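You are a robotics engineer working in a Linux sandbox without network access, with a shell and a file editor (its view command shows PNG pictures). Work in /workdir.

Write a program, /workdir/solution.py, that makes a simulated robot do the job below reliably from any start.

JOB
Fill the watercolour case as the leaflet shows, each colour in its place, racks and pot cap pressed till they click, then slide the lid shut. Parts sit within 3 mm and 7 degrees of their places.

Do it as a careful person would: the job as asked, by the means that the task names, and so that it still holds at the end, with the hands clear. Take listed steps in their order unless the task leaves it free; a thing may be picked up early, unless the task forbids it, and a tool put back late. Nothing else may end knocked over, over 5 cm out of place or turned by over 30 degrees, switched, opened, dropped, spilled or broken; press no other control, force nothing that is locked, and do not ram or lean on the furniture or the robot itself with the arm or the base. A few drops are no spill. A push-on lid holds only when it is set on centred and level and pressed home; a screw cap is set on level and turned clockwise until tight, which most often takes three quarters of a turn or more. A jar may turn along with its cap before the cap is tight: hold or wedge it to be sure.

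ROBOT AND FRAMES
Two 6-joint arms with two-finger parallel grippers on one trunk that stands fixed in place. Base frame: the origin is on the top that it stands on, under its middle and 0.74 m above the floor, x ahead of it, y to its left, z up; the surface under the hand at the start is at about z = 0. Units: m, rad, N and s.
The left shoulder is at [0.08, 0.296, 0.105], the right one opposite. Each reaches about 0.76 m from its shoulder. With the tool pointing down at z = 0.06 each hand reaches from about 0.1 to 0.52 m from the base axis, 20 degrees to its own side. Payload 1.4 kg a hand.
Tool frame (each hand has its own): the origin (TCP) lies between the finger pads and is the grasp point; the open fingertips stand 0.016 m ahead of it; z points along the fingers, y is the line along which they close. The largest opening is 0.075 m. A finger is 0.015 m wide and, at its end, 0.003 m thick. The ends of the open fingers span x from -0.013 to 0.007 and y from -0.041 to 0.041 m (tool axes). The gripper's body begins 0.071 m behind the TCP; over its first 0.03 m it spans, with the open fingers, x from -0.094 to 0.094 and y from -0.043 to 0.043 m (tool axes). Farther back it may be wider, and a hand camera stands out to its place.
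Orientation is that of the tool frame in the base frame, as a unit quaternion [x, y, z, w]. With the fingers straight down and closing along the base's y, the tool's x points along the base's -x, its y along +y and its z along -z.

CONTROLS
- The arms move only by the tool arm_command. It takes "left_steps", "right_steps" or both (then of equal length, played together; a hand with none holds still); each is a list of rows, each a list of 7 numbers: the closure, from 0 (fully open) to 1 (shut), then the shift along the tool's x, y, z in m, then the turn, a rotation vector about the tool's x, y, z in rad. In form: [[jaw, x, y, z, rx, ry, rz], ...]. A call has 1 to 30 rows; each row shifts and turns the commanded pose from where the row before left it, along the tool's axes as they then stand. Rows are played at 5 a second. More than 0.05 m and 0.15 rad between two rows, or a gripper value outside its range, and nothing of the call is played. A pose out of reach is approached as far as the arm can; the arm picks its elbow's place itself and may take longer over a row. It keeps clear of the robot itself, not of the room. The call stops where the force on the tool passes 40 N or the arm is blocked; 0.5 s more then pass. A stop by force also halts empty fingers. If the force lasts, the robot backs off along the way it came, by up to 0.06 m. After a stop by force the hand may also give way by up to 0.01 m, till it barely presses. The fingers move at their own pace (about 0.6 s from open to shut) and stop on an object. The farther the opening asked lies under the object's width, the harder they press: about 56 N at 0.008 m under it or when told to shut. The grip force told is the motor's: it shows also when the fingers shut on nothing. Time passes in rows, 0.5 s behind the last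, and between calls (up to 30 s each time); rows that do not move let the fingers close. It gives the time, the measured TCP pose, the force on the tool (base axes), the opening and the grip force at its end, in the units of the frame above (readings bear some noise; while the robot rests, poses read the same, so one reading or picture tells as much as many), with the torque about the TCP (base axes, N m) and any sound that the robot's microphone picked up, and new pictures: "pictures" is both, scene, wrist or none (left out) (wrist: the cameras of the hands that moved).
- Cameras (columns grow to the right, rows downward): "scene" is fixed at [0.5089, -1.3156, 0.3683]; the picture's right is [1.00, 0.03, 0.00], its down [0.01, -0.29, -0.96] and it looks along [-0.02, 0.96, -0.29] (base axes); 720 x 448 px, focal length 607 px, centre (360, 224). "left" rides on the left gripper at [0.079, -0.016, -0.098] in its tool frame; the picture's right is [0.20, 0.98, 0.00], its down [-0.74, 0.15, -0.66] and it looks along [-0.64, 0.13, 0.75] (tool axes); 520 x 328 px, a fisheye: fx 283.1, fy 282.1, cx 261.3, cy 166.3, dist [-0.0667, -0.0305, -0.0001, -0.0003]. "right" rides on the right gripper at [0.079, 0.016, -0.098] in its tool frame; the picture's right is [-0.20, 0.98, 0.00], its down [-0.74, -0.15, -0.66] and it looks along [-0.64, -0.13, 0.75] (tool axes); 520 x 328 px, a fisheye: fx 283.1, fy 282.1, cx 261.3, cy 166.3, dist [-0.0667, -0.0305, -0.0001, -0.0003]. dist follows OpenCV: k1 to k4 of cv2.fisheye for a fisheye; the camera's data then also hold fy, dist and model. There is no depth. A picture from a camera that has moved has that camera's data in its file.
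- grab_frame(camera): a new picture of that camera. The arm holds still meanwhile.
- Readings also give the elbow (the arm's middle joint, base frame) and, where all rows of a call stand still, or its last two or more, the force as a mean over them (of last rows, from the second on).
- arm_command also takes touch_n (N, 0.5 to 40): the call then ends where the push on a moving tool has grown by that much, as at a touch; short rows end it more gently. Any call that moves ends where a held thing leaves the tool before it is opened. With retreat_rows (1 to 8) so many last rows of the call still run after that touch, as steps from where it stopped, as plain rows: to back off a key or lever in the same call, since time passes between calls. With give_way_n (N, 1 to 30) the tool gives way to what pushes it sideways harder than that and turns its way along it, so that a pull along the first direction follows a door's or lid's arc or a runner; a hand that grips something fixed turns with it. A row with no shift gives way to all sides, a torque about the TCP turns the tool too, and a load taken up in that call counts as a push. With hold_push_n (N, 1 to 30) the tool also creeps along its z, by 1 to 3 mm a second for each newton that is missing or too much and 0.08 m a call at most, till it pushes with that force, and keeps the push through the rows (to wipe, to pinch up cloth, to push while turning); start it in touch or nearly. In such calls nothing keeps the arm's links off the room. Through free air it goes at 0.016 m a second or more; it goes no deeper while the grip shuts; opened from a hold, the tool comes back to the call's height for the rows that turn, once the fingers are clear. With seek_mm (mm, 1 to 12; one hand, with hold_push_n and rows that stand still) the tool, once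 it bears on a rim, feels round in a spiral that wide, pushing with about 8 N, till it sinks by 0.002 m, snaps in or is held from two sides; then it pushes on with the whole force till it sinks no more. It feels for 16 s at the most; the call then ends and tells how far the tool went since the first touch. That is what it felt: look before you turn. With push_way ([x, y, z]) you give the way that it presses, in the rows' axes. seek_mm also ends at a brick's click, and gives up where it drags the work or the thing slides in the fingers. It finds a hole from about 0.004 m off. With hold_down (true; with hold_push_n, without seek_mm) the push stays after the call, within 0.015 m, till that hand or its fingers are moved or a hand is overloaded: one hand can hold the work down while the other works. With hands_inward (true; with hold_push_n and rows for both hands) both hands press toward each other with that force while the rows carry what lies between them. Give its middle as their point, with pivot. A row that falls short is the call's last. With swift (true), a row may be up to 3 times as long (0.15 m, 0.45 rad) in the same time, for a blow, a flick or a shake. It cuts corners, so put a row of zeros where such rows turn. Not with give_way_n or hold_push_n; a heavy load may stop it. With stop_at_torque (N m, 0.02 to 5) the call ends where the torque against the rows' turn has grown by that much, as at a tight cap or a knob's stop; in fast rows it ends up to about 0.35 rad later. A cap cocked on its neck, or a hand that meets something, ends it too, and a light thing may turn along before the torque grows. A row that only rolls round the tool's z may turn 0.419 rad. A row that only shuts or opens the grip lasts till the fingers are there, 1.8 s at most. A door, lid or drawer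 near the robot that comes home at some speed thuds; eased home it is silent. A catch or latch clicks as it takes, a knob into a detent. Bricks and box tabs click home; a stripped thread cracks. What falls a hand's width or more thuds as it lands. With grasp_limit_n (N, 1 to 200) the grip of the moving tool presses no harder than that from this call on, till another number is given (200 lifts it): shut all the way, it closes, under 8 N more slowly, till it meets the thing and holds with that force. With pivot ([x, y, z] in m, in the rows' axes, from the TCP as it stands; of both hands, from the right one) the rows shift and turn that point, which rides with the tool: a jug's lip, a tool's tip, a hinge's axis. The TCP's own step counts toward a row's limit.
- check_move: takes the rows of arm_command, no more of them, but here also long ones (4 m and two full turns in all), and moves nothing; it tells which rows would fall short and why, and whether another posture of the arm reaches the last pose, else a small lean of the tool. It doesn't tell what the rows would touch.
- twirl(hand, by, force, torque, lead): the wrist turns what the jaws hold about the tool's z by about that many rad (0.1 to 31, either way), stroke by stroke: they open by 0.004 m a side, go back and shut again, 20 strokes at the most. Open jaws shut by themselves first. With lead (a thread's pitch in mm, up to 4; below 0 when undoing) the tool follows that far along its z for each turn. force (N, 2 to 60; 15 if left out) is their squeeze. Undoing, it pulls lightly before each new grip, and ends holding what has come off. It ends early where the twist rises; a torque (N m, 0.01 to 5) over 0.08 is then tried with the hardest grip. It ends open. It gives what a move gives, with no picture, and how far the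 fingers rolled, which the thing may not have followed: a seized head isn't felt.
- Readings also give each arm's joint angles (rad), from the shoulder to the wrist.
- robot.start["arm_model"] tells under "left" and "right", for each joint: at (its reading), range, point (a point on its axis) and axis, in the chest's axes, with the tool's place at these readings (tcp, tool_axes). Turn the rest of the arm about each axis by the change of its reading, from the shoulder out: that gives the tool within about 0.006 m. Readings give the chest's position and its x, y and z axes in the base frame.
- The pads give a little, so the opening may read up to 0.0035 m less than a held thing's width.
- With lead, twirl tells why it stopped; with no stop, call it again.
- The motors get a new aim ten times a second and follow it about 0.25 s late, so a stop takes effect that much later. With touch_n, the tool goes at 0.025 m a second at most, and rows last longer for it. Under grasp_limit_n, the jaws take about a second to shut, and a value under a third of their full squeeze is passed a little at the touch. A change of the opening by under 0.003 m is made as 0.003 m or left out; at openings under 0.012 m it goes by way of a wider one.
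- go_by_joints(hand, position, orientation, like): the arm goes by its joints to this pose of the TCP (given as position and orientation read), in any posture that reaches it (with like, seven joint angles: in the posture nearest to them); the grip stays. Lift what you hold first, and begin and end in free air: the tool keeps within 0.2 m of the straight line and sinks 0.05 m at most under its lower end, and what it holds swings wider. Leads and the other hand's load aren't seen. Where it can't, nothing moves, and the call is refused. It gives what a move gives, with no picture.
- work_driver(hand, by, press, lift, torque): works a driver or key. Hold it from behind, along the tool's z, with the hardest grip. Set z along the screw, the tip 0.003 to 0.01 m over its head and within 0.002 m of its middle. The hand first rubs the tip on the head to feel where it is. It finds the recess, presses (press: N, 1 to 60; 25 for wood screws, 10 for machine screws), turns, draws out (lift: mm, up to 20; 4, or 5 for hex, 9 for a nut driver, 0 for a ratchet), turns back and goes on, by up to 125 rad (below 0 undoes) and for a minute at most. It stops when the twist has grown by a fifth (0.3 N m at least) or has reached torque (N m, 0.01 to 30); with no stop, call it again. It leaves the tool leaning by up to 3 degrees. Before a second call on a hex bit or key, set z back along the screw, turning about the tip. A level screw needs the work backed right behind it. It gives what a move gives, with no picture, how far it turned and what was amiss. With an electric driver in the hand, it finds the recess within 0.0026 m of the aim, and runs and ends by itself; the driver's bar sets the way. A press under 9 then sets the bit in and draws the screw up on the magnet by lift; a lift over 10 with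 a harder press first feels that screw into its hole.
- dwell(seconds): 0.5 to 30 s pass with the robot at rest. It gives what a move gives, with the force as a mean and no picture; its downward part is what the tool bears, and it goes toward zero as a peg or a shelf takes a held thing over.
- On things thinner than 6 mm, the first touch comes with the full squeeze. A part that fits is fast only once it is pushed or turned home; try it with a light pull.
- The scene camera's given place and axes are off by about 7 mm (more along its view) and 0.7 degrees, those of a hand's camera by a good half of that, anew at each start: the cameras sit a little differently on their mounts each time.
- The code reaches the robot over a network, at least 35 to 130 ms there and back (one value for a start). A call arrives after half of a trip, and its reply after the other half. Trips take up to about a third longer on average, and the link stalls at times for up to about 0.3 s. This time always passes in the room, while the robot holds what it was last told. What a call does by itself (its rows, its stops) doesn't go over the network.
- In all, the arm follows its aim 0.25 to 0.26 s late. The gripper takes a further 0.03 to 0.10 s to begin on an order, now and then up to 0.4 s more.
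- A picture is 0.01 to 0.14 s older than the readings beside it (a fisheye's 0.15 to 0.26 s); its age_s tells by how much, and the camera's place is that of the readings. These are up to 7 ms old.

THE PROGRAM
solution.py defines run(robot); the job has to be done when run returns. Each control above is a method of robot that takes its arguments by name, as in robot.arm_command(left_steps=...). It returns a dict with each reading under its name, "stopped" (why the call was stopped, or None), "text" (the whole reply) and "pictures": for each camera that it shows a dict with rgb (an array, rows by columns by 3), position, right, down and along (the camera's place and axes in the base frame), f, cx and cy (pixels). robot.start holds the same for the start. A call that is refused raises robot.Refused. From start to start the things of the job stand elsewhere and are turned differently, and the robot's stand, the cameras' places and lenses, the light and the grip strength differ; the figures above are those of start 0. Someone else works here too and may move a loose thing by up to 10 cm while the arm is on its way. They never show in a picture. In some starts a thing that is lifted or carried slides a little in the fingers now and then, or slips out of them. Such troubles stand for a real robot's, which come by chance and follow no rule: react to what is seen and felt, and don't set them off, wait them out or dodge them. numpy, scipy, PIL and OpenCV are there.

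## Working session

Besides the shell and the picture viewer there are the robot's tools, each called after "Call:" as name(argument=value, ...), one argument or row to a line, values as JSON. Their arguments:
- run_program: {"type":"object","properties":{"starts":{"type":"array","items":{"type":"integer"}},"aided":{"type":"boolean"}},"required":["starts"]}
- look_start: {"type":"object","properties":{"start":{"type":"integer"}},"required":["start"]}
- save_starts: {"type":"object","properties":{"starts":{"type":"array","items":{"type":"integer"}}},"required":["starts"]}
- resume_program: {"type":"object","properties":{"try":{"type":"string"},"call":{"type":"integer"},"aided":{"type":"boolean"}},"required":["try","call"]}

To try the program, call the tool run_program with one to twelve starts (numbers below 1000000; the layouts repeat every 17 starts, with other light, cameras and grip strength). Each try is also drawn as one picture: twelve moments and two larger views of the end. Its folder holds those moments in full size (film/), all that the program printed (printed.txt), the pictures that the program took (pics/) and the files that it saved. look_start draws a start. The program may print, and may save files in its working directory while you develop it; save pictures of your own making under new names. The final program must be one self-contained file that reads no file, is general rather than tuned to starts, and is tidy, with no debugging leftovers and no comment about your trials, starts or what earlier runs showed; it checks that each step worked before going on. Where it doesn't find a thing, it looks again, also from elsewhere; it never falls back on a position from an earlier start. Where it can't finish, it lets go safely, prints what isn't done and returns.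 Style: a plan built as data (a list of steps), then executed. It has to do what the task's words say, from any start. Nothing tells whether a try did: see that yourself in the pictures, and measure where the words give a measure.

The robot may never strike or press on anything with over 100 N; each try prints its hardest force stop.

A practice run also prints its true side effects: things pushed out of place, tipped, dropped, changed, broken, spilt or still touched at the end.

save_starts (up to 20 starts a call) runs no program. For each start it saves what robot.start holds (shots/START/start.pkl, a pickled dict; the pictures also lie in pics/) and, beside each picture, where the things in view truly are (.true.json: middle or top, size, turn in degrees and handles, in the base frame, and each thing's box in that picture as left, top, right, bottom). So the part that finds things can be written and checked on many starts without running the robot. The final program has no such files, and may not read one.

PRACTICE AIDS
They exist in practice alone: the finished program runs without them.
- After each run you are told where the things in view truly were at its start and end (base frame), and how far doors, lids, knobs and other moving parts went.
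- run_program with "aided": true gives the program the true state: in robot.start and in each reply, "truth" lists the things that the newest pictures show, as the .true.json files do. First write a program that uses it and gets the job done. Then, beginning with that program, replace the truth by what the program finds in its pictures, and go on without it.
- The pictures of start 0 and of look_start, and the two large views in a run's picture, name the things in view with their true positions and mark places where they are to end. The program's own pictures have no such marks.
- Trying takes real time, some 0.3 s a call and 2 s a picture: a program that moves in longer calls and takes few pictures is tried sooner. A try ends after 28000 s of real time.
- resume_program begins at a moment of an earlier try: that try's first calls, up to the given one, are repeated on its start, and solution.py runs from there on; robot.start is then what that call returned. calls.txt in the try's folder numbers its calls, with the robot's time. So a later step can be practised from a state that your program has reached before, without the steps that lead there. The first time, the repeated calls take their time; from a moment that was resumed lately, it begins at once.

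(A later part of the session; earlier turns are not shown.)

```bash
cd /workdir; cat src/j_slides.py dev.py; cat x20.py; cat ed.py; cat t52.py | head -80
```

```text
# ---------------------------------------------------------------- dragging with a fingertip

SLANTS = np.array([rot_y(-pitch) @ rot_x(side) @ DOWN @ rot_z(roll) for pitch, side, roll in zip(*combinations(
    np.array([-60, -45, -30, -15, 0, 15, 30, 40, 50, 56, 62]) * DEG, np.array([0, -20, 20]) * DEG,
    np.array([0, -45, 45, -90, 90, -110, 110]) * DEG))])


def fingertip(tools):
    """The point of the shut fingers that touches first, in the tool frame."""
    corners = np.vstack([TIP + (0, side, 0) for side in (0.002, -0.002)])
    weights = np.exp(-(tools[..., 2, :3] @ corners.T) / 0.002)
    return weights @ corners / weights.sum(-1, keepdims=True)


@dataclass
class Drag:
    arm: Arm
    part: Part
    tool: np.ndarray        # as the fingertip touches
    way: np.ndarray
    gain: float


def dragged(part, points, ways):
    """Where a thing gets to when points of it are drawn along ways: it trails behind them."""
    levers = (points - part.middle)[..., :2]
    askew = wrap(heading(ways) - heading(levers))
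    rate = norm(levers) / (norm(levers) ** 2 + (0.6 * norm(part.kind.half[:2])) ** 2)
    turn = askew - 2 * np.arctan(np.tan(askew / 2) * np.exp(-rate * norm(ways)))
    return pose(points + ways) @ rot_z(turn) @ pose(-points) @ part.T


def remoteness(room, arms, kind, poses):
    """About how hard a part is to take at each pose: too far, askew out there, by the robot's foot or on an edge."""
    middles, costs = apply(poses, kind.middle), []
    for arm in arms:
        out = (middles - arm.root)[..., :2]
        askew = np.sin(yaw_of(poses) - heading(out)) * (not kind.round)
        costs.append((np.maximum(norm(out) - 0.4, 0) / 0.15) ** 2 + 3 * ramp(norm(out), 0.5, 0.68) * askew ** 2)
    near = [box_distance((middles - arm.root)[..., :2], -FOOT[:2], FOOT[:2]) for arm in room.arms] + [norm(middles[..., :2]) - 0.06]
    return np.min(costs, 0) + 3 * ramp(np.min(near, 0), 0.1, 0) + 0.8 * uneven(room, kind, poses) * (kind is not LID_KIND)


def best_drag(room, arms, part, cost_of):
    """The drag of a thing that lowers the cost of its pose most; None if there is none."""
    kind, underside = part.kind, apply(part.T, part.kind.corners)[:, 2].min()
    spots = np.c_[(*combinations(*(around(max(half - 0.015, 0), 0.04) for half in kind.half[:2]), kind.middle[2] + kind.half[2]),)]
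    points = apply(part.T, spots)
    ways = apply(rot_z(np.arange(16) * np.pi / 8), np.outer(np.arange(1, 9), (0.012, 0, 0)))
    poses = dragged(part, points[:, None, None], ways)
    in_the_way = [(T, low, high) for T, low, high in room.boxes([part]) if T[2, 3] + MM * high[2] > underside + 0.002
                  and box_distance(apply(inv(T) @ part.T, kind.surface)[:, :2], MM * np.array(low[:2]), MM * np.array(high[:2])).min() > 0]
    gaps = room.plan_gap(np.concatenate([[part.T], poses.reshape(-1, 4, 4)]), kind.rim[:len(kind.rim) // 2:2], in_the_way)
    free = np.cumprod(gaps[1:].reshape(poses.shape[:3]) > min(gaps[0] - 0.001, 0.004), -1) > 0
    gains = cost_of(part.T) - cost_of(poses) - 2 * norm(ways) - 3 * norm(spots[:, None, None, :2])
    gains = np.where(free, gains + 12 * (np.minimum(gaps[1:], 0.025).reshape(free.shape) - min(gaps[0], 0.025)), -np.inf)
    boxes = room.boxes([part]) + [(part.T, *box) for box in kind.boxes[1:]]

    @cache
    def touches(arm, spot):
        tools = rot_z(heading(points[spot] - arm.root)) @ SLANTS
        tools = pose(points[spot]) @ tools @ pose(-fingertip(tools))
        costs = tool_costs(room, arm, shift(z=0.003) @ tools, 0, boxes)
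        return tools[np.isfinite(costs)], costs[np.isfinite(costs)]

    best = None
    for index in zip(*np.unravel_index(np.argsort(-gains, None), gains.shape)):
        if gains[index] < max(0.3, best.gain + 0.2 if best else 0):
            break
        for arm in arms:
            tools, costs = touches(arm, index[0])
            if len(tools):
                ends = pose(ways[index[1:]] * np.array([[0.5], [1]]) + 0.003 * UP)[:, None] @ tools
                costs = 0.1 * (costs + tool_costs(room, arm, ends, 0, boxes).max(0))
                if gains[index] - costs.min() > (best.gain if best else 0):
                    best = Drag(arm, part, tools[costs.argmin()], ways[index[1:]], gains[index] - costs.min())
    return best


# ---------------------------------------------------------------- making room for the lid

CASE_RIM = loop(rectangle(CASE_LENGTH, CASE_WIDTH, 0), ANY, 12)[:, :3]
LID_SHUT = shift(MM * (LID[0] - INNER_LENGTH), 0, MM * GROOVE[0])
LID_CORNER = MM * np.array([-LID[0], LID[1], 0])


def lid_at(x, y=LID[1], z=0.0, yaw=0.0, roll=0.0, pitch=0.0):
    """The lid in the case's frame, by the leading corner on the warm side: mm, from the grooves' floor, and degrees."""
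    return shift(MM * x, MM * y, MM * (GROOVE[0] + z)) @ rot_z(yaw * DEG) @ rot_y(pitch * DEG) @ rot_x(-roll * DEG) @ pose(-LID_CORNER)


def entry_costs(arm, poses):
    """How awkward it is to slide the lid in with the case at each pose; best is straight away from the arm's base."""
    out = (apply(poses, lid_at(CASE_LENGTH)[:3, 3]) - arm.root)[..., :2]
    askew = np.abs(wrap(heading(-out) - yaw_of(poses)))
    return np.interp(askew / DEG, (10, 35, 60, 90, 180), (0, 1.5, 4, 6, 7)) + ((norm(out) - 0.27) / 0.12) ** 2


def lid_fits(room, arm, case):
    """Whether an arm can take the lid half way into the case at a pose with one grasp, and home with another."""
    grasps = [grasp for grasp in GRASPS["lid"] if not grasp.cost]
    lids = case @ np.array([lid_at(x) for x in (CASE_LENGTH + 15, 0, -INNER_LENGTH - 10)])
    if room.plan_gap(lids[:1], CASE_RIM, [])[0] < 0.012:
        return False
    tools = (lids[:, None] @ LID_KIND.symmetry)[:, :, None] @ np.array([grasp.T for grasp in grasps])
    costs = tool_costs(room, arm, tools, 0.03, [])
    return np.min(costs[0] + costs[1] + [grasp.fitting for grasp in grasps]) < 3.5 and costs[2].min() < 2


def slide(*poses):
    """Level poses in small steps through some others."""
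    path = [poses[0]]
    for a, b in zip(poses, poses[1:]):
        step = between(a, b)
        path += [nudge(a, share * step) for share in np.linspace(0, 1, 2 + int(norm(step[:3]) / 0.012 + abs(step[5]) / 0.09))[1:]]


def case_path(room, cost_of, suits):
    """A free way for the case to the suitable place that costs least, the way included; None if it stands there."""
    boxes = [(thing.T, *thing.kind.boxes[0]) for thing in room.boards + room.parts if thing.seat is None]
    start = inv(room.bench) @ room.case.T
    x, y, yaws = start[0, 3] + around(0.39, 0.015), start[1, 3] + around(0.6, 0.015), yaw_of(start) + np.arange(48) * 7.5 * DEG
    places = room.bench @ flat(*combinations(x, y, yaws))
    grid = np.arange(len(places)).reshape(len(x), len(y), len(yaws))
    first, gaps = grid[len(x) // 2, len(y) // 2, 0], room.plan_gap(places, CASE_RIM, boxes)
    free = gaps > min(gaps[first] - 0.002, 0.005)
    pairs = [(grid[:-1], grid[1:]), (grid[:, :-1], grid[:, 1:]), (grid, np.roll(grid, 1, 2))]
    a, b = np.hstack([np.reshape(pair, (2, -1)) for pair in pairs])
    a, b = a[free[a] & free[b]], b[free[a] & free[b]]
    lengths = 0.045 * (1 + ramp(np.minimum(gaps[a], gaps[b]), 0.02, 0))
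    efforts, before = dijkstra(csr_matrix((lengths, (a, b)), (grid.size,) * 2), False, first, True)
    goals = np.flatnonzero(np.isfinite(efforts) & ((gaps > 0.012) | (efforts == 0)))
    costs = cost_of(places[goals]) + efforts[goals] + 1.5 * (goals != first)
    goal = next((goal for goal in goals[np.argsort(costs)] if suits(places[goal])), None)
    if goal is None:
        raise Trouble("there is no room for the lid")
    note("case goal", "%.1f" % cost_of(places[[goal]])[0], between(room.bench, places[goal]))
    nodes, corners = [goal], [goal]
    while nodes[-1] != first:
        nodes.append(before[nodes[-1]])
    for k, node in enumerate(nodes[2:], 2):
        if room.plan_gap(slide(places[corners[-1]], places[node]), CASE_RIM, boxes).min() < min(gaps[nodes].min(), 0.012) - 0.001:
            corners.append(nodes[k - 1])
    return slide(*places[[first] + corners[::-1]]) if goal != first else None


# ================================================================ development harness
import pickle, io, glob as _glob, traceback, time as _time
np.set_printoptions(precision=1, suppress=True, linewidth=200)
QUIET = False
class Spy:
    def __init__(s, robot, count=0):
        s.robot, s.count, s.log, s.start, s.Refused, s.views = robot, count, [], robot.start, robot.Refused, []
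    def __getattr__(s, name):
        def call(**k):
            s.count += 1
            r = getattr(s.robot, name)(**k)
            s.log.append((s.count, name, {a: b for a, b in k.items() if 'steps' not in a}, {a: b for a, b in r.items() if a != 'pictures'}))
            extra = [l for l in r['text'].split('\n') if not l.startswith(('left_', 'right_', 'chest', 'clock')) and 'joints allow' not in l]
            if name != 'grab_frame' and extra: note('  >>', ' | '.join(extra)[:300])
            return r
        return call
SPY = None
LINES = []
def note(*items):
    def show(x):
        if isinstance(x, np.ndarray) and x.shape == (6,): return '[%.1f %.1f %.1f | %.1f %.1f %.1f]' % (*(x[:3] / MM), *(x[3:] / DEG))
        return str(x)
    line = ' '.join([str(SPY.count if SPY else '')] + [show(x) for x in items])
    LINES.append(line)
    if not QUIET: print(line)
def _shared():
    out = {n: v for n, v in globals().items() if isinstance(v, (type, Kind, type(note))) and getattr(v, '__module__', None) == note.__module__}
    out['SPY'] = SPY
    return out
def dump(obj, path):
    names = {id(v): n for n, v in _shared().items() if v is not None}
    class P(pickle.Pickler):
        def persistent_id(s, o): return names.get(id(o))
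    with open(path, 'wb') as f: P(f).dump(obj)
def undump(path):
    class U(pickle.Unpickler):
        def persistent_load(s, n): return globals()[n]
    with open(path, 'rb') as f: return U(f).load()
def checkpoint(w, name):
    dump((SPY.count, w), f'ck_{name}.pkl'); flush(); return name + ' %ds' % (_time.time() - T0)
T0 = _time.time()
def flush():
    open('notes.txt', 'w').write('\n'.join(LINES) + '\n')
_look = Room.look
def _spied_look(room, arm):
    v = _look(room, arm)
    if SPY is not None and room.case is not None:
        SPY.views.append(dict(call=SPY.count, rgb=cv2.imencode('.jpg', v.rgb, [1, 97, cv2.IMWRITE_JPEG_SAMPLING_FACTOR, cv2.IMWRITE_JPEG_SAMPLING_FACTOR_444])[1], T=v.T, tool=v.tool, gap=v.gap, arm=arm.name, blocked=np.packbits(v.blocked), gain=v.gain, focal=v.focal, centre=v.centre, dist=v.dist,
                              case=room.case.T, parts=[(p.kind.name, p.T, p.colour) for p in room.parts], hold=arm.hold, held=arm.held and arm.held.kind.name))
    return v
Room.look = _spied_look
_follow = Arm.follow
LAGS = []
def _spied_follow(arm, path, pace=0.04, still=1, forces=(0 * UP,), **k):
    q0 = arm.q
    _follow(arm, path, pace, still, forces, **k)
    if len(path): LAGS.append(dict(call=SPY.count, arm=arm.name, q0=q0, path=np.array(path), pace=pace, still=still, force=np.array(forces[-1]), aim=arm.aim, motor=arm.motor, q=arm.q, droop=arm.droop(arm.q), z=arm.tool[2, 3], friction=arm.friction(arm.q), rub=arm.rub))
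Arm.follow = _spied_follow
_final_run = run
def run(robot):
    global SPY
    SPY = Spy(robot)
    try:
        if RESUME:
            SPY.count, w = undump(_glob.glob('/workdir/runs/%s*/ck_%s.pkl' % RESUME)[0])
        else:
            w = Worker(SPY)
        experiment(w)
    except Exception:
        print(" | ".join(l.strip() for l in traceback.format_exc(limit=-4).split("\n")[1:] if "~" not in l and "^" not in l)[-600:])
    finally:
        pickle.dump(dict(log=SPY.log, views=SPY.views, lags=LAGS), open('log.pkl', 'wb')); open('notes.txt', 'w').write('\n'.join(LINES) + '\n')
def pick(w, name, colour=None, k=0):
    return [p for p in w.room.parts if p.kind.name == name and (colour is None or p.colour == colour)][k]
def truth(name, near=None):
    """the true place of a thing in the case's frame (mm), from the latest reply that lists both"""
    L = [e[3]['truth'] for e in SPY.log if e[3].get('truth')]
    if not L: return None
    cases = [t for l in L for t in l if t['name'] == 'watercolour case']
    if not cases: return None
    C = flat(*cases[-1]['centre'][:2], cases[-1]['yaw'] * DEG)
    out = [(apply(inv(C), np.array(t['centre'])) / MM, wrap(t['yaw'] - cases[-1]['yaw'], 180), t['tilt']) for t in L[-1] if name in t['name']]
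    if near is not None: out = sorted(out, key=lambda o: norm(o[0][:2] - np.array(near)[:2]))[:1]
    return ' '.join('T(%.1f %.1f %.1f y%d t%d)' % (*(o[0] - (0 if near is None else np.array(near))), o[1], o[2]) for o in out)
RESUME = None
def experiment(w):
    global QUIET
    QUIET = True
    left = work(w)
    print("LEFT", [s.name for s in left][:3], "calls", SPY.count, "clock", w.busy.reply.get("clock"), "real %.0f" % (_time.time() - T0))
def sub(path, old, new, count=1):
    path='src/'+path+'.py' if '.' not in path else path
    s=open(path).read(); assert old in s, (path, old); open(path,'w').write(s.replace(old,new,count))
def cut(path, a, b, new):
    path='src/'+path+'.py' if '.' not in path else path
    s=open(path).read(); i=s.index(a); j=s.index(b,i) if b else len(s); open(path,'w').write(s[:i]+new+s[j:])
from t19 import *
import lib
class Sim(Worker):
    def __init__(s,room,arms): s.room,s.hands,s.arms,s.done,s.busy,s.txt=room,arms,room.arms,{},arms[0],''; s.homes=[b.T for b in room.boards]
    def take(s,part,m): s.txt+=' %s%d>%d(%.1f)'%(m.arm.name[0],tilt_of(m.start@m.grasp.T@DOWN)/DEG,tilt_of(m.end@m.grasp.shut@DOWN)/DEG,m.cost)
    def put(s,part,m): part.T=m.end
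    def insert(s,part,m,step): part.T=m.end; part.seat=inv(s.room.case.T)@m.end
    def search(s,*a): pass
    def drag(s,d):
        p=d.part;p.drags+=1;T=dragged(p,apply(d.tool,fingertip(d.tool)),d.way)
        s.txt+=' D%s(%d,t%d,g%.1f)'%(p.kind.name[0],norm(d.way)/MM,tilt_of(d.tool@DOWN)/DEG,d.gain)
        if p.kind is BOARD_KIND:
            for q in s.room.parts:
                if q.seat is None and q.kind is LID_KIND: q.T=T@inv(p.T)@q.T
            p.T=T
        else: p.T=s.room.settled(p.kind,levelled(T))
    def slide(s,part,path,force=0):
        m,done=farthest_move(s.room,s.hands,part,path);s.txt+=' S%s(%d/%d)'%(part.kind.name[0],len(done),len(path));return done[-1]
    def spot_case(s,v): pass
    def draw_back(s,a): pass
for s in map(int,sys.argv[1:]):
    room,arms=getroom(s);w=Sim(room,arms);out='';t0=time.time()
    un=[c for c in ROW if not any(p.colour==c for p in room.parts)]
    for p in room.parts:
        if p.kind is PAN_KIND: p.colour=p.colour or un.pop()
    for step in PLAN[1:-2]:
        if os.environ.get('LID') and step.kind not in (None,LID_KIND): p=w.part_for(step);p.seat=step.T;p.T=room.case.T@p.seat;continue
        w.txt='';t=time.time()
        try: step.action(w,step)
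        except Trouble as e:
            w.txt+=' X '+str(e)
            if step.kind is not None and step.kind is not LID_KIND: p=w.part_for(step);p.seat=step.T;p.T=room.case.T@p.seat
        if len(w.txt)>28 or 'S' in w.txt or 'D' in w.txt or 'X' in w.txt: out+='\n   %s %.0fs:%s'%(step.name,time.time()-t,w.txt)
        if step.name=='lid':
            B=inv(room.bench)@room.case.T;out+=' case '+fmt(B)+' e%.1f'%min(entry_costs(a,room.case.T) for a in arms)
    print(s,'%.0fs'%(time.time()-t0),out,flush=True)
```

```bash
cd /workdir; cat src/c_scene.py src/e_calibration.py; ls runs | tail -20; tail -40 runs/052_start7/notes.txt | cut -c1-260
```

```text
# ---------------------------------------------------------------- large things by their colour
# The bench frame lies about mid-way along the leaflet's foot, with x pointing to the wall behind it.

BOARD_PLACES = [shift(-0.185, 0.3), shift(-0.185, -0.3)]


def grey_gain(rgb, usable):
    """Gains that make the commonest greyish colour of a picture, the table's, neutral."""
    pixels = cv2.blur(rgb.astype(np.float32), (3, 3))[usable] + 4
    pixels = pixels[(pixels.min(1) > 45) & (pixels.max(1) < 235)]
    chroma = np.log(pixels[:, ::2] / pixels[:, 1:2])
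    middle = np.array([-0.05, -0.03])
    for width in (0.2, 0.12, 0.06, 0.06):
        middle = np.average(chroma, 0, np.exp(-0.5 * (norm(chroma - middle) / width) ** 2) + 1e-9)
    return np.exp([-middle[0], 0, -middle[1]])


def worth(view, points):
    """From 0 to 1, how good a look a view has at points."""
    rays = view.eye - points
    return view.sees(view.project(points)) * ramp(norm(rays), 0.6, 0.25) * ramp(unit(rays)[..., 2], 0.4, 0.95) ** 2


def best_place(score_of, T, xs, ys, degrees):
    """Of the shifts and turns of T, the pose that scores best, and its score."""
    poses = T @ flat(*combinations(xs, ys, np.multiply(degrees, DEG)))
    scores = np.concatenate([score_of(poses[first:first + 4000]) for first in range(0, len(poses), 4000)])
    return poses[scores.argmax()], scores.max()


def around(reach, step):
    return np.linspace(-reach, reach, 2 * int(np.ceil(reach / step - 1e-6)) + 1)


def sweep(view, wire_of, T, reach, turn, size):
    """Of the level shifts up to reach and the turns up to turn degrees of a thing this size, the one on most edges."""
    wire = wire_of(apply(inv(T), view.eye), T[2, :3])
    wire = wire[::1 + len(wire) // 200]
    ahead, behind_it = (view.project(apply(T, wire[:, :3] + way * wire[:, 3:6])) for way in (1e-4, -1e-4))
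    across = 2 * unit(ahead - behind_it)[:, ::-1] * (1, -1)
    sign, base = (wire[:, 6] == BRIGHT) * 1.0 - (wire[:, 6] == DARK), pose(T[:3, 3])

    def contrast(poses):
        pixels = view.project(apply(poses @ inv(base) @ T, wire[:, :3]))
        rise = sample(view.tone, pixels + across) - sample(view.tone, pixels - across)
        rise = np.where(sign, sign * rise.mean(-1), norm(rise) / np.sqrt(3)).clip(0)
        return np.where(view.sees(pixels), rise / (rise + 0.6), 0.2).sum(-1)

    best, _ = best_place(contrast, base, around(reach, 0.0012), around(reach, 0.0012), around(turn, 0.0015 / size / DEG))
    return best @ inv(base) @ T


def quad_marks(corners):
    """Points inside and just outside a flat four-cornered thing, with weights that tell them apart."""
    a, b, _, d = corners
    marks = np.linspace(0.08, 0.92, 6)
    spots = [(u, v, 1 / 36) for u in marks for v in marks]
    spots += [(*p, -1 / 24) for m in marks for e in (-0.1, 1.1) for p in ((m, e), (e, m))]
    return MM * np.array([a + u * (b - a) + v * (d - a) for u, v, _ in spots]), np.array(spots)[:, 2]


def find_bench(view):
    """The bench's pose from the scene camera, by the white leaflet and the two blue boards before it."""
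    grey = view.tone.mean(2)
    paper = cv2.morphologyEx(grey, cv2.MORPH_CLOSE, np.ones((15, 15), np.uint8))
    paper = ramp(paper, *np.percentile(grey, (70, 98))) * ramp(cv2.blur(paper - grey, (21, 21)), -0.6, 0.6)
    blue = ramp(-warmth(view.tone), 0.12, 0.3)
    paper, blue = (cv2.GaussianBlur(np.float32(image) - 0.3, (0, 0), 2.5) for image in (paper, blue))
    patterns = [(paper, np.eye(4), *quad_marks(leaflet_corners()))]
    patterns += [(blue, place, *quad_marks(rectangle(*BOARD_SIZE, BOARD_HEIGHT))) for place in BOARD_PLACES]

    def match(poses):
        total = 0
        for image, place, points, weights in patterns:
            pixels = view.project(apply(poses @ place, points))
            total = total + (sample(image, pixels) * view.sees(pixels)) @ weights
        return total

    T, _ = best_place(match, shift(0.5), around(0.39, 0.03), around(0.69, 0.03), around(90, 5))
    T, score = best_place(match, T, around(0.03, 0.005), around(0.03, 0.005), around(4, 1))
    return T if score > 0.7 else None


def find_leaflet(views, T):
    """The leaflet's pose, from its white border in close pictures; None if that doesn't show."""
    corners = leaflet_corners()
    wire = loop(corners, BRIGHT, 14)
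    inward = 0.004 * np.cross(unit(np.cross(corners[1] - corners[0], corners[3] - corners[0])), wire[:, 3:6])

    def contrast(poses):
        total = 0
        for view in views:
            inner, outer = (view.project(apply(poses, wire[:, :3] + way)) for way in (inward, -inward))
            white, beside = sample(view.tone, inner), sample(view.tone, outer)
            rise = ramp(white.min(-1) - beside.max(-1), 0.3, 1.5) * ramp(np.abs(warmth(beside)), 0.3, 0.2)
            total = total + (rise * view.sees(inner) * view.sees(outer)).sum(-1)
        return total

    T, _ = best_place(contrast, T, around(0.06, 0.004), 0, around(7, 1))
    T, _ = best_place(contrast, T, 0, around(0.18, 0.003), 0)
    T, score = best_place(contrast, T, around(0.004, 0.002), around(0.004, 0.002), around(1, 0.5))
    return T if score > 40 else None


MAP_CORNER = np.array([-0.7, -0.7])


def colour_map(views, mask_of, bench, height, step):
    """A plan of the bench at a height: how much each spot shows a colour, from 0 to 1."""
    x, y = np.meshgrid(np.arange(MAP_CORNER[0], 0.1, step), np.arange(MAP_CORNER[1], 0.7, step))
    points = apply(bench, np.dstack([x, y, 0 * x + height]))
    weights = [worth(view, points) ** 2 for view in views]
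    marked = sum(weight * mask_of(sample(view.tone, view.project(points))) for view, weight in zip(views, weights))
    return np.float32(marked / (sum(weights) + 3e-4))


def find_box(views, bench, kind, T, reach, turn):
    """About where the case or a board stands, by its colour, up to reach and turn degrees from T; None if nowhere."""
    step = 0.005
    marked = colour_map(views, lambda tone: ramp(kind.warmth * warmth(tone), 0.12, 0.32), bench, kind.half[2], step)
    points, weights = quad_marks(rectangle(*kind.half[:2] / MM, 0))

    def match(poses):
        return sample(marked, (apply(inv(bench) @ poses, points)[..., :2] - MAP_CORNER) / step) @ weights

    T, _ = best_place(match, T, around(reach, 0.015), around(reach, 0.015), around(turn, 7.5))
    T, score = best_place(match, T, around(0.015, 0.003), around(0.015, 0.003), around(6, 1.5))
    note("find_box", kind.name, "%.2f" % score)
    return T if score > 0.25 else None


def red_streaks(views, bench):
    """The level poses of long, thin, red patches."""
    def red(tone):
        return ramp(np.log(tone[..., 0] / tone[..., 1:].max(-1)), 0.12, 0.25) * ramp(tone[..., 1] / tone[..., 2], 1.12, 1.06)

    step = 0.002
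    marked = cv2.morphologyEx(np.uint8(colour_map(views, red, bench, 0.016, step) > 0.4), cv2.MORPH_CLOSE, np.ones((3, 3)))
    for patch in cv2.findContours(marked, cv2.RETR_EXTERNAL, cv2.CHAIN_APPROX_SIMPLE)[0]:
        middle, sides, degrees = cv2.minAreaRect(patch)
        if step * max(sides) > 0.08 > 2 * step * min(sides):
            yield bench @ flat(*MAP_CORNER + step * np.array(middle), (degrees + 90 * (sides[0] < sides[1])) * DEG)


# ---------------------------------------------------------------- calibration

JOINT_NOISE = 0.001 * np.array([2, 2, 2, 3, 3, 3])
FIT_NOISE = np.diag([0.0003] * 3 + [0.0015] * 3) ** 2


def both_parts(turn):
    """A turn applied to the shift and to the rotation of a nudge."""
    return np.kron(np.eye(2), turn[:3, :3])


class Calibration:
    """Least squares for the arms' errors and the places of landmarks, which stand level, from fits in many pictures."""

    def __init__(self, arms):
        self.arms, self.landmarks, self.guesses, self.sightings = arms, [], [], {}
        self.doubt = np.tile(ERROR_DOUBT, len(arms))
        self.covariance = np.diag(self.doubt ** 2)

    def add(self, landmark, doubt):
        self.landmarks.append(landmark)
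        self.guesses.append(landmark.T)
        self.doubt = np.r_[self.doubt, doubt]
        self.covariance = block_diag(self.covariance, np.diag(np.square(doubt)))
        return landmark

    def model(self, view, landmark):
        """Where a landmark (None: the tool) should be, how the unknowns nudge it in the picture, and the noise."""
        T = view.tool if landmark is None else landmark.T
        J, noise = np.zeros((6, len(self.doubt))), FIT_NOISE
        own = J[:, len(ERROR_DOUBT) * self.arms.index(view.arm):]
        camera = pose(view.eye, view.tool[:3, :3])
        own[:, MOUNT] = -np.c_[np.vstack([camera[:3, :3], np.zeros((3, 3))]), twists([camera] * 3, range(3), T[:3, 3])]
        if landmark is not None:
            joints = jacobian(view.arm.root, view.motor, T[:3, 3])
            own[:, OFFSETS], own[:, SAG] = -joints, -joints[:, 1:4] * levers(view.motor)
            first = len(ERROR_DOUBT) * len(self.arms) + 3 * self.landmarks.index(landmark)
            J[:, first:first + 3] = np.eye(6)[:, [0, 1, 5]]
            noise = noise + (joints * JOINT_NOISE ** 2) @ joints.T
        return T, J, noise

    def sight(self, view, landmark, coarse=False):
        """Fit a landmark (None: the fingers) in a picture, as far from its place as the doubt allows."""
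        T, J, noise = self.model(view, landmark)
        spread = J @ self.covariance @ J.T + noise
        pixels = view.focal[0] * np.sqrt(np.trace(spread[:3, :3])) / norm(T[:3, 3] - view.eye)
        reaches = [r for r in (40, 24, 14, 8) if r < 3 * pixels] + [5, 3, 2]
        if landmark is None:
            found = fit(view, lambda eye, up: finger_wire(view.gap, eye), T, 4 * spread, reaches, blocked=view.off_lens)
        elif coarse:
            found = fit(view, landmark.kind.outline, T, 4 * spread, reaches[:-1])
        else:
            found = fit(view, landmark.kind.wire, T, 4 * spread, reaches)
        self.sightings.pop((view, landmark), None)
        if found.count >= 25 and found.score > 0.4:
            turn = both_parts(view.T)
            self.sightings[view, landmark] = inv(view.T) @ found.T, turn.T @ found.info @ turn * (0.01 if coarse else 0.1)
        return found

    def solve(self, rounds=4):
        for _ in range(rounds):
            moved = [between(guess, landmark.T)[[0, 1, 5]] for guess, landmark in zip(self.guesses, self.landmarks)]
            H = np.diag(self.doubt ** -2)
            g = -H @ np.concatenate([arm.errors for arm in self.arms] + moved)
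            self.misfits = {}
            for (view, landmark), (seen, info) in self.sightings.items():
                view.arm.locate(view)
                T, J, noise = self.model(view, landmark)
                turn = both_parts(view.T)
                info = turn @ info @ turn.T
                weight, miss = np.linalg.solve(np.eye(6) + info @ noise, info), between(T, view.T @ seen)
                doubt = J @ self.covariance @ J.T
                misfit = self.misfits[view, landmark] = miss @ np.linalg.solve(np.eye(6) + weight @ doubt, weight) @ miss
                weight /= 1 + (misfit / 20) ** 2
                H, g = H + J.T @ weight @ J, g + J.T @ weight @ miss
            self.covariance = np.linalg.inv(H)
            steps = np.split(self.covariance @ g, np.cumsum([len(ERROR_DOUBT)] * len(self.arms) + [3] * len(self.landmarks)))
            for arm, step in zip(self.arms, steps):
                arm.errors = arm.errors + step
            for landmark, step in zip(self.landmarks, steps[len(self.arms):]):
                landmark.T = nudge(landmark.T, np.r_[step[:2], 0, 0, 0, step[2]])
039_start9
040_start9
041_start9
042_start9
043_start9
044_start9
045_start9
046_start9
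047_start9
048_start9
049_start0
049_start9
050_start9
051_start0
051_start4
051_start7
051_start9
052_start4
052_start7
052_start9
94 held 0.78 n 198 [-0.5 0.1 0.1 | -0.0 -4.8 0.3] gap 36.2
94 case 0.79 n 248 [2.5 -1.7 5.2 | -0.8 0.7 0.5]
94 RACK 1 -1 0.7 (0.3, 0.4, 0.8) [-2.1 -1.1 15.4 | 3.5 -1.6 -2.3] t [-8.6 -2.5 18.4] s [-7.5 -3.3 20.5] f [-3.3 -0.4 10.1] BAD
96   >> the left forearm leant on something, up to 12 N
98   >> the left forearm leant on something, up to 10 N
99 held 0.74 n 198 [-0.0 -0.0 0.0 | -0.0 0.1 0.0] gap 36.2
99 case 0.81 n 349 [-1.8 1.8 8.4 | -1.2 0.5 -0.5]
100   >> the right forearm leant on something, up to 9 N
101   >> the left forearm leant on something, up to 5 N
105 held 0.75 n 199 [0.5 0.1 -0.3 | 0.1 4.9 -0.3] gap 36.2
105 case 0.79 n 240 [2.0 -2.6 5.4 | -0.4 0.4 0.7]
105 RACK -1 -1 0.7 (0.3, 0.4, 0.8) [-3.0 1.1 15.3 | 3.4 1.1 0.7] t [ 0.1 -5.2 20.8] s [ 1.2 -4.6 23.5] f [ 0.2 -2.7  7.6] BAD
107   >> the left forearm leant on something, up to 14 N
109   >> the left forearm leant on something, up to 9 N
110 held 0.71 n 199 [0.1 -0.1 -0.1 | 0.1 0.1 0.0] gap 36.2
110 case 0.72 n 346 [-2.6 -3.6 7.0 | -0.5 -0.0 0.3]
111   >> the right forearm leant on something, up to 8 N
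112   >> the left forearm leant on something, up to 7 N
113   >> the left forearm leant on something, up to 5 N
114   >> the left forearm leant on something, up to 8 N
115   >> the left forearm leant on something, up to 8 N
116 held 0.82 n 199 [-0.6 0.1 -0.0 | 0.1 -5.5 0.1] gap 36.2
116 case 0.80 n 217 [1.6 2.7 5.0 | -0.6 0.6 -0.2]
116 RACK 1 -1 1.0 (0, 0.2, 1.5) [-2.4 0.8 6.2 | 0.3 -3.3 -1.0] t [-14.1  -6.6  19.3] s [-7.3 -6.7 20.8] f [-6.2 -0.4  2.8] BAD
118   >> the left forearm leant on something, up to 7 N
120   >> the left forearm leant on something, up to 7 N
121 held 0.76 n 198 [0.0 -0.1 -0.0 | 0.1 0.1 0.0] gap 36.2
121 case 0.72 n 362 [-1.5 -1.7 6.7 | -0.3 -0.1 0.3]
122   >> the left forearm leant on something, up to 9 N
123   >> the left forearm leant on something, up to 8 N
124   >> the left forearm leant on something, up to 7 N
125   >> the left forearm leant on something, up to 8 N
126   >> the left forearm leant on something, up to 6 N
127 held 0.83 n 200 [0.3 0.0 -0.3 | 0.2 3.4 -0.2] gap 36.2
127 case 0.81 n 206 [2.5 4.3 5.2 | -0.3 0.5 -0.4]
127 RACK -1 -1 1.0 (0, 0.2, 1.5) [4.3 -0.9 4.8 | 0.1 2.1 1.4] t [ 6.9 -7.1 21.1] s [10.  -6.3 23.4] f [-0.4  0.8  1.1] BAD
129   >> the left forearm leant on something, up to 8 N
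131   >> the left forearm leant on something, up to 6 N
133   >> the left forearm leant on something, up to 5 N
134   >> left hand out of reach, approached as far as the arm can: row 1 (row 1: the arm would meet the other arm; short by 0.003 m and 0.0 rad) | the left forearm leant on something, up to 5 N
```

```bash
cd /workdir; cat dl.py t19.py | head -50; cat > t60.py <<'E'
from dl import *
import pickle
n,w=loadck('052_start7','s1')
L=pickle.load(open('runs/052_start7/log.pkl','rb'))
left,right=w.room.arms
for c,name,k,r in L['log']:
    if 'left_joint angles' not in r or c<70 or c>100: continue
    left.read(r); right.read(r)
    A=[arm_balls(a.root,a.q) for a in (left,right)]
    hb=[placed(A[i][2],hand_balls(a.side,a.gap)) for i,a in enumerate((left,right))]
    g={}
    for na,a in zip('UFH',(A[0][0],A[0][1],hb[0])):
        for nb,b in zip('UFH',(A[1][0],A[1][1],hb[1])): g[na+nb]=ball_gap(a,b)/MM
    best=sorted(g,key=g.get)[:2]
    print(c,name[:5],[(b,round(g[b])) for b in best],np.round(left.q,2),np.round(right.q,2),'leant' in r['text'], r['right_elbow'], r['left_elbow'])
E
python t60.py 2>&1 | cut -c1-220
```

```text
# load a checkpoint offline
from vw import *
import lib,types
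def loadck(run,name):
    class U(pickle.Unpickler):
        def persistent_load(s,n): return None if n=='SPY' else getattr(lib,n)
    return U(open(rundir(run)+'/ck_%s.pkl'%name,'rb')).load()[1]
def mm(x): return '[%.1f %.1f %.1f | %.1f %.1f %.1f]'%(*(x[:3]/MM),*(x[3:]/DEG))
lib.note=lambda *a:print(*[mm(x) if isinstance(x,np.ndarray) and x.shape==(6,) else x for x in a])
from dbg2 import *
KN={k.name:k for k in KINDS}
def getroom(s):
    bench,leaf,boards,case,parts,errs=pickle.load(open(f'room{s}.pkl','rb'));st=pickle.load(open(f'shots/{s}/start.pkl','rb'))
    arms=[Arm(Stub(st),n) for n in('left','right')];room=Room(arms,bench);room.leaflet,room.leaflet_doubt=leaf,(.005,.005)
    room.boards=[Part(BOARD_KIND,b) for b in boards];room.case=Part(CASE_KIND,case);room.parts=[Part(KN[k],T,colour=c) for k,T,c in parts]
    for a,e in zip(arms,errs): a.errors=e;a.motor=PARKED+(a.motor[0],0,0,0,0,0)
    return room,[a for a in arms if a.errors.any()]
ROW=list(PAINTS)
def seats(room):
    out=[];ps=lambda n:[p for p in room.parts if p.kind.name==n]
    out+=[(p,shift(*(MM*np.array((*r,11))))) for p,r in zip(ps('rack'),RACK_SEATS)]
    un=[c for c in ROW if not any(p.colour==c for p in room.parts)]
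    for p in ps('pan'): p.colour=p.colour or un.pop()
    out+=[([p for p in ps('pan') if p.colour==c][0],shift(*(MM*np.array((-41.7+24*(i%5-2),26 if i<5 else -26,13))))) for i,c in enumerate(ROW)]
    out+=[(p,shift(*(MM*np.array((*r,12.4))))) for p,r in zip(ps('well'),WELL_SEATS)]
    out+=[(ps('pot')[0],shift(.083,.0278,.0124)),(ps('cap')[0],shift(.083,.0278,.0294)),(ps('brush')[0],shift(-.0413,0,.033)),(ps('lid')[0],shift(.004,0,.042))]
    return out
if __name__=='__main__':
  for s in map(int,sys.argv[1:]):
    room,arms=getroom(s);txt='';t0=time.time()
    for p,seat in seats(room):
        T=room.case.T@seat;chain='';r=min(norm(p.middle[:2]-a.root[:2]) for a in arms)
        for k in range(4):
            m=first_move(room,arms,p,T,[q for q in room.parts if q.seat is not None and q.kind.name in('rack','pot')])
            if m is None: chain+='X';break
            tl=[np.arccos(-(P@m.grasp.T)[2,2])/DEG for P in(m.start,m.end)]
            chain+=m.arm.name[0]+'%d>%d'%tuple(np.round(tl))+('' if m.last else '(%.1f)'%m.cost);p.T=m.end
            if m.last: break
        p.T,p.seat=T,seat
        if 'X' in chain or len(chain)>22 or r<.13: txt+=' %s@%.2f:%s'%(p.colour or p.kind.name,r,chain)
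    print(s,'%.0fs'%(time.time()-t0),txt)
Traceback (most recent call last):
  File "/workdir/t60.py", line 3, in <module>
    n,w=loadck('052_start7','s1')
    ^^^
TypeError: cannot unpack non-iterable Worker object
```

```bash
cd /workdir; sed -i 's/^n,w=/w=/' t60.py; python t60.py 2>&1 | cut -c1-220; grep -n "leant\|other arm" runs/*/notes.txt | cut -d: -f1 | sort | uniq -c
```

```text
70 arm_c [('FU', 45), ('HU', 59)] [-1.36  0.66  1.32  1.    0.07 -0.74] [-1.4  -0.75  2.13  1.2  -0.01  0.01] True [0.0318, -0.141, 0.297] [0.1001, 0.123, 0.314]
71 arm_c [('FU', 69), ('HU', 81)] [-1.3   0.7   1.23  1.1  -0.08 -0.78] [-1.4  -0.75  2.14  1.2  -0.01  0.01] True [0.0318, -0.141, 0.297] [0.113, 0.118, 0.3069]
73 arm_c [('FU', 69), ('HU', 81)] [-1.3   0.7   1.23  1.1  -0.08 -0.78] [-1.4  -0.75  2.14  1.2  -0.01  0.01] False [0.0318, -0.141, 0.297] [0.1121, 0.1181, 0.3081]
74 arm_c [('HU', 65), ('FU', 77)] [-1.29  0.68  1.06  1.3  -0.08 -0.78] [-1.4  -0.75  2.14  1.2  -0.01  0.01] False [0.0318, -0.141, 0.297] [0.113, 0.1231, 0.312]
76 go_by [('HU', 65), ('FU', 77)] [-1.29  0.68  1.06  1.3  -0.08 -0.78] [-1.4  -0.75  2.14  1.2  -0.01  0.01] False [0.0318, -0.141, 0.297] [0.113, 0.1231, 0.312]
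78 arm_c [('FU', 46), ('HU', 56)] [-1.35  0.72  1.22  1.03  0.07 -0.67] [-1.4  -0.75  2.14  1.2  -0.01  0.01] True [0.0311, -0.1411, 0.297] [0.1022, 0.111, 0.304]
79 arm_c [('FU', 46), ('HU', 56)] [-1.35  0.71  1.24  1.01  0.07 -0.67] [-1.4  -0.75  2.14  1.2  -0.01  0.01] True [0.0311, -0.1411, 0.297] [0.1021, 0.113, 0.3061]
80 arm_c [('FU', 47), ('HU', 57)] [-1.35  0.69  1.28  0.97  0.07 -0.67] [-1.4  -0.75  2.14  1.2  -0.01  0.01] True [0.0311, -0.1411, 0.297] [0.1011, 0.1169, 0.3091]
81 arm_c [('FU', 47), ('HU', 58)] [-1.35  0.68  1.3   0.95  0.07 -0.66] [-1.4  -0.75  2.14  1.2  -0.01  0.01] True [0.0311, -0.1411, 0.297] [0.0999, 0.1199, 0.3108]
82 arm_c [('FU', 52), ('HU', 60)] [-1.34  0.85  0.97  1.25 -0.03 -0.67] [-1.4  -0.75  2.14  1.2  -0.01  0.01] True [0.0311, -0.1411, 0.297] [0.113, 0.088, 0.279]
84 arm_c [('FU', 52), ('HU', 60)] [-1.34  0.85  0.97  1.25 -0.03 -0.67] [-1.4  -0.75  2.14  1.2  -0.01  0.01] False [0.0311, -0.1411, 0.297] [0.112, 0.0881, 0.28]
85 arm_c [('HU', 49), ('FU', 60)] [-1.32  0.9   0.71  1.5  -0.03 -0.67] [-1.4  -0.75  2.14  1.2  -0.01  0.01] True [0.0311, -0.1419, 0.298] [0.118, 0.0809, 0.269]
87 go_by [('HU', 49), ('FU', 60)] [-1.32  0.9   0.71  1.5  -0.03 -0.67] [-1.4  -0.75  2.14  1.2  -0.01  0.01] True [0.0311, -0.1419, 0.298] [0.118, 0.0809, 0.269]
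89 arm_c [('FU', 47), ('HU', 61)] [-1.35  0.68  1.3   1.04  0.08 -0.72] [-1.4  -0.75  2.14  1.2  -0.01  0.01] True [0.0309, -0.141, 0.2968] [0.1011, 0.1191, 0.3109]
90 arm_c [('FU', 47), ('HU', 61)] [-1.35  0.67  1.31  1.03  0.08 -0.72] [-1.4  -0.75  2.14  1.2  -0.01  0.01] True [0.0309, -0.141, 0.2968] [0.0999, 0.1209, 0.312]
91 arm_c [('FU', 46), ('HU', 61)] [-1.35  0.67  1.31  1.03  0.09 -0.72] [-1.4  -0.75  2.14  1.2  -0.01  0.01] True [0.0309, -0.141, 0.2968] [0.0999, 0.1209, 0.312]
92 arm_c [('FU', 46), ('HU', 60)] [-1.35  0.67  1.31  1.02  0.09 -0.72] [-1.4  -0.75  2.14  1.2  -0.01  0.01] True [0.0309, -0.141, 0.2968] [0.0999, 0.1209, 0.312]
93 arm_c [('FU', 55), ('HU', 67)] [-1.33  0.7   1.26  1.08  0.02 -0.75] [-1.4  -0.75  2.14  1.2  -0.01  0.02] True [0.0309, -0.141, 0.2968] [0.106, 0.117, 0.308]
95 arm_c [('FU', 55), ('HU', 67)] [-1.33  0.7   1.26  1.08  0.02 -0.75] [-1.4  -0.75  2.14  1.2  -0.01  0.02] False [0.0309, -0.141, 0.2968] [0.106, 0.117, 0.308]
96 arm_c [('FU', 62), ('HU', 66)] [-1.32  0.67  1.12  1.28  0.02 -0.75] [-1.4  -0.74  2.14  1.2  -0.01  0.02] True [0.031, -0.1442, 0.299] [0.1079, 0.1231, 0.3131]
98 go_by [('FU', 62), ('HU', 67)] [-1.32  0.67  1.12  1.28  0.02 -0.75] [-1.4  -0.74  2.14  1.2  -0.01  0.02] True [0.031, -0.1442, 0.299] [0.1079, 0.1231, 0.3131]
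100 arm_c [('FU', 48), ('HU', 62)] [-1.35  0.66  1.33  0.97  0.07 -0.7 ] [-1.4  -0.75  2.14  1.2  -0.01  0.02] True [0.031, -0.1419, 0.2969] [0.1002, 0.124, 0.3149]
     36 runs/052_start7/notes.txt
```

```bash
cd /workdir; ls runs/052_start7/film; cat vw.py | head -40; python - <<'E'
from PIL import Image
import glob
for f in sorted(glob.glob('/workdir/runs/052_start7/film/*'))[:20]: print(f, Image.open(f).size)
E
```

```text
00_0s.png
01_14s.png
02_34s.png
03_56s.png
04_78s.png
05_97s.png
06_120s.png
07_143s.png
08_175s.png
09_211s.png
10_253s.png
11_292s.png
# vw.py RUN [-s scale] [-c cols] [-z half] [-n] calls... : logged views with overlays -> pics/a.png
from dbg import *
KN={k.name:k for k in KINDS}
def rundir(r): return r if '/' in str(r) else sorted(glob.glob('/workdir/runs/%s*'%r))[0]
def views_of(r):
    L=pickle.load(open(rundir(r)+'/log.pkl','rb'));out={}
    for e in L['views']:
        v=View(dict(rgb=e['rgb'] if e['rgb'].ndim==3 else cv2.imdecode(e['rgb'],1),f=e['focal'][0],fy=e['focal'][1],cx=e['centre'][0],cy=e['centre'][1],dist=e['dist'],position=e['T'][:3,3],right=e['T'][:3,0],down=e['T'][:3,1],along=e['T'][:3,2]))
        v.balance(e['gain']);v.blocked=np.unpackbits(e['blocked'])[:v.blocked.size].reshape(v.blocked.shape)>0;v.tool,v.gap,v.e=e['tool'],e['gap'],e;out[e['call']]=v
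    return out,L['log']
def crop(im,v,p,half,sc):
    u,r=(v.project(p)*sc).astype(int);h=int(half*sc);u=np.clip(u,h,im.shape[1]-h);r=np.clip(r,min(h,im.shape[0]//2),im.shape[0]-min(h,im.shape[0]//2))
    return im[max(r-h,0):r+h,u-h:u+h]
if __name__=='__main__':
    import argparse
    ap=argparse.ArgumentParser();ap.add_argument('run');ap.add_argument('calls',nargs='*',type=int);ap.add_argument('-s',type=float,default=1);ap.add_argument('-c',type=int,default=2);ap.add_argument('-z',type=int,default=0);ap.add_argument('-n',action='store_true')
    a=ap.parse_intermixed_args();V,_=views_of(a.run);print(list(V));ims=[]
    for c in a.calls or V:
        v=V[c];im=canvas(v,a.s,.8)
        if not a.n:
            for k,T,col in v.e['parts']:
                if k!=v.e['held'] or norm(T[:3,3]-(v.tool@v.e['hold'])[:3,3])>.2: overlay(im,v,KN[k].wire,T,a.s)
            if v.e['held']: overlay(im,v,KN[v.e['held']].wire,v.tool@v.e['hold'],a.s,(255,0,255))
            overlay(im,v,case_wire,v.e['case'],a.s,(0,255,255))
        if a.z: im=crop(im,v,apply(v.tool,(0,0,.016)),a.z,a.s).copy()
        cv2.putText(im,str(c),(4,16),0,.55,(0,255,255),2);ims.append(im)
    sheet(ims,a.c)
/workdir/runs/052_start7/film/00_0s.png (640, 400)
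/workdir/runs/052_start7/film/01_14s.png (640, 400)
/workdir/runs/052_start7/film/02_34s.png (640, 400)
/workdir/runs/052_start7/film/03_56s.png (640, 400)
/workdir/runs/052_start7/film/04_78s.png (640, 400)
/workdir/runs/052_start7/film/05_97s.png (640, 400)
/workdir/runs/052_start7/film/06_120s.png (640, 400)
/workdir/runs/052_start7/film/07_143s.png (640, 400)
/workdir/runs/052_start7/film/08_175s.png (640, 400)
/workdir/runs/052_start7/film/09_211s.png (640, 400)
/workdir/runs/052_start7/film/10_253s.png (640, 400)
/workdir/runs/052_start7/film/11_292s.png (640, 400)
```

```bash
cd /workdir; python - <<'E'
from PIL import Image
im=Image.open('/workdir/runs/052_start7/film/08_175s.png').resize((1280,800),Image.LANCZOS); im.save('pics/a.png')
E
```

```text
(no output)
```

View /workdir/pics/a.png

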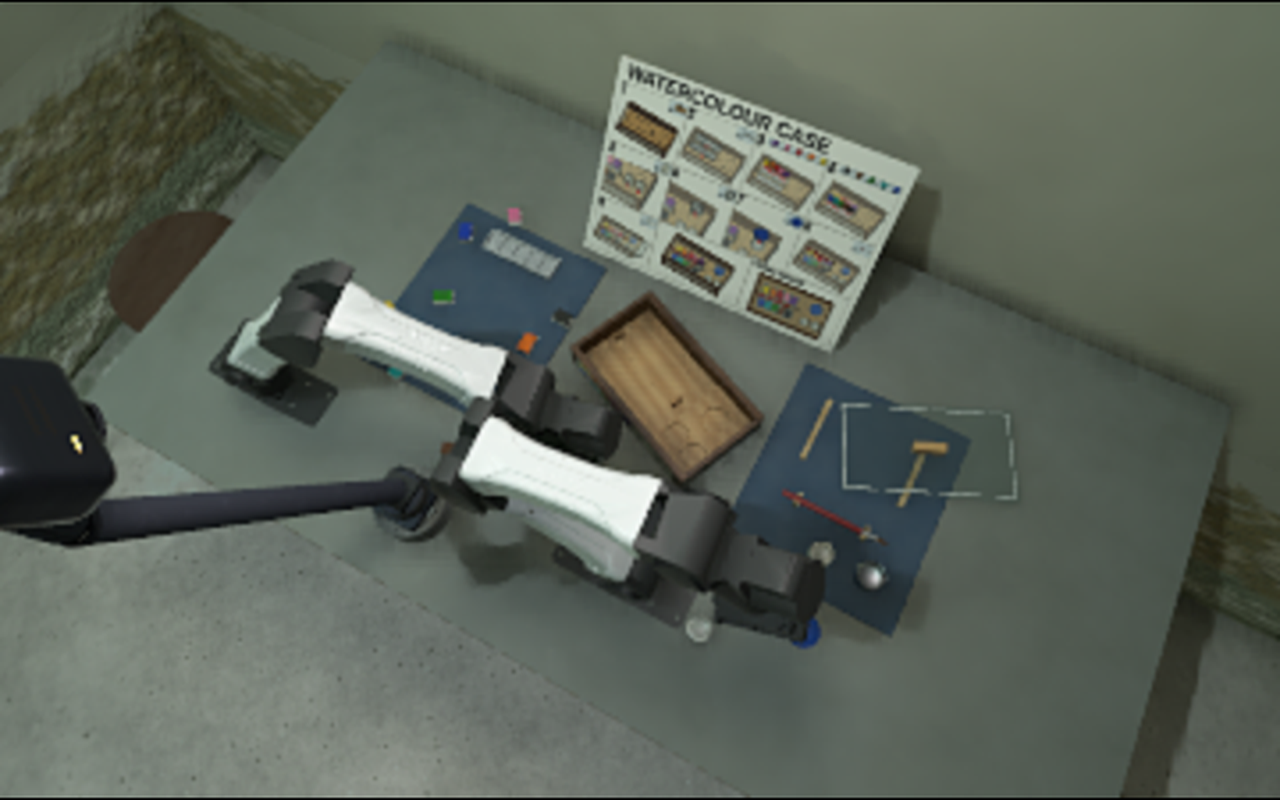

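```bash
cd /workdir; cp -r src bak/5; python - <<'E'
from ed import *
sub('a_geometry','''UPPER_BALLS = np.array([[0, 0, z, 0.04 if z else 0.048] for z in np.linspace(0, UPPER_ARM, 7)])
FORE_BALLS = np.array([[x, 0, FOREARM[1], 0.038] for x in np.linspace(0.03, FOREARM[0], 6)])''',
'''UPPER_BALLS = np.array([[0, 0, z, 0.04 if z else 0.048] for z in np.linspace(0, UPPER_ARM, 7)]
                       + [[0, y, UPPER_ARM, 0.04] for y in (-0.03, 0.03)])
FORE_BALLS = np.array([[x, 0, FOREARM[1], 0.038] for x in np.linspace(0.03, FOREARM[0], 6)]
                      + [[FOREARM[0], y, FOREARM[1], 0.038] for y in (-0.03, 0.03)])''')
sub('g_room','PARKED = np.array([0, -0.75, 2.15, 1.2, 0, 0])','UPRIGHT, FOLDED = np.array([0, -0.15, 1.7, 1.3, 0, 0]), np.array([0, -0.75, 2.15, 1.2, 0, 0])')
sub('g_room','posture(0.17, 0.16, 5), PARKED)','posture(0.17, 0.16, 5), FOLDED)')
sub('g_room','random.choice([PARKED,','random.choice([FOLDED,')
sub('g_room','ball_gap(whole, other) - 0.008','ball_gap(whole, other) - 0.025')
cut('g_room','        """The angles that fold an arm over its base','        return goals[np.argmax','''        """The angles that turn an arm away from the other one, folded over its base if there is little room."""
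        yaws = np.outer(arm.side * np.array([1.5, 1.8, 2.1, 2.4, 1.1, 0.7, 0.3, 0, -0.4, -0.8]), np.eye(6)[0])
        goals = np.vstack([UPRIGHT + yaws[:5], FOLDED + yaws])
''')
sub('d_arm','''            if self.stopped or "out of reach" in reply["text"] or np.abs(self.aim - self.motor).max() > 0.35:
                self.aim, self.synced = self.motor.copy(), False
                raise Trouble(f"the {self.name} arm was stopped: {self.stopped or 'it fell short'}")''',
'''            remarks = [remark for remark in ("out of reach", "leant on") if remark in reply["text"]]
            if self.stopped or remarks or np.abs(self.aim - self.motor).max() > 0.35:
                self.aim, self.synced = self.motor.copy(), False
                raise Trouble(f"the {self.name} arm was held up: {self.stopped or ', '.join(remarks)}")''')
sub('t19.py','PARKED','FOLDED')
E
./build.sh; cat > t61.py <<'E'
from t19 import *
for s in range(17):
    room,arms=getroom(s)
    print(s,[np.round(room.parked(a)[:2],1).tolist() for a in room.arms], np.round(forward(arms[0].root,UPRIGHT)[:3,3],2))
E
python t61.py; grep -h "leant\|held up" runs/0[0-4]*/notes.txt | head
```

```text
0 [[1.8, -0.2], [-1.5, -0.2]] [ 0.31 -0.3   0.19]
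1 [[1.8, -0.2], [-1.5, -0.2]] [ 0.31 -0.3   0.19]
2 [[1.5, -0.2], [-1.5, -0.2]] [0.31 0.3  0.19]
3 [[1.8, -0.2], [-1.5, -0.2]] [ 0.31 -0.3   0.19]
4 [[1.8, -0.2], [-1.5, -0.2]] [ 0.31 -0.3   0.19]
5 [[1.8, -0.2], [-1.5, -0.2]] [ 0.31 -0.3   0.19]
6 [[1.8, -0.2], [-1.5, -0.2]] [ 0.31 -0.3   0.19]
7 [[1.5, -0.2], [-1.5, -0.2]] [0.31 0.3  0.19]
8 [[1.5, -0.2], [-1.5, -0.2]] [0.31 0.3  0.19]
9 [[1.5, -0.2], [-1.5, -0.2]] [0.31 0.3  0.19]
10 [[1.8, -0.2], [-1.5, -0.2]] [ 0.31 -0.3   0.19]
11 [[1.5, -0.2], [-1.5, -0.2]] [0.31 0.3  0.19]
12 [[1.8, -0.2], [-1.5, -0.2]] [ 0.31 -0.3   0.19]
13 [[1.5, -0.2], [-1.5, -0.2]] [0.31 0.3  0.19]
14 [[1.5, -0.2], [-1.5, -0.2]] [ 0.31 -0.3   0.19]
15 [[1.8, -0.2], [-1.5, -0.2]] [ 0.31 -0.3   0.19]
16 [[1.8, -0.2], [-1.5, -0.2]] [ 0.31 -0.3   0.19]
```

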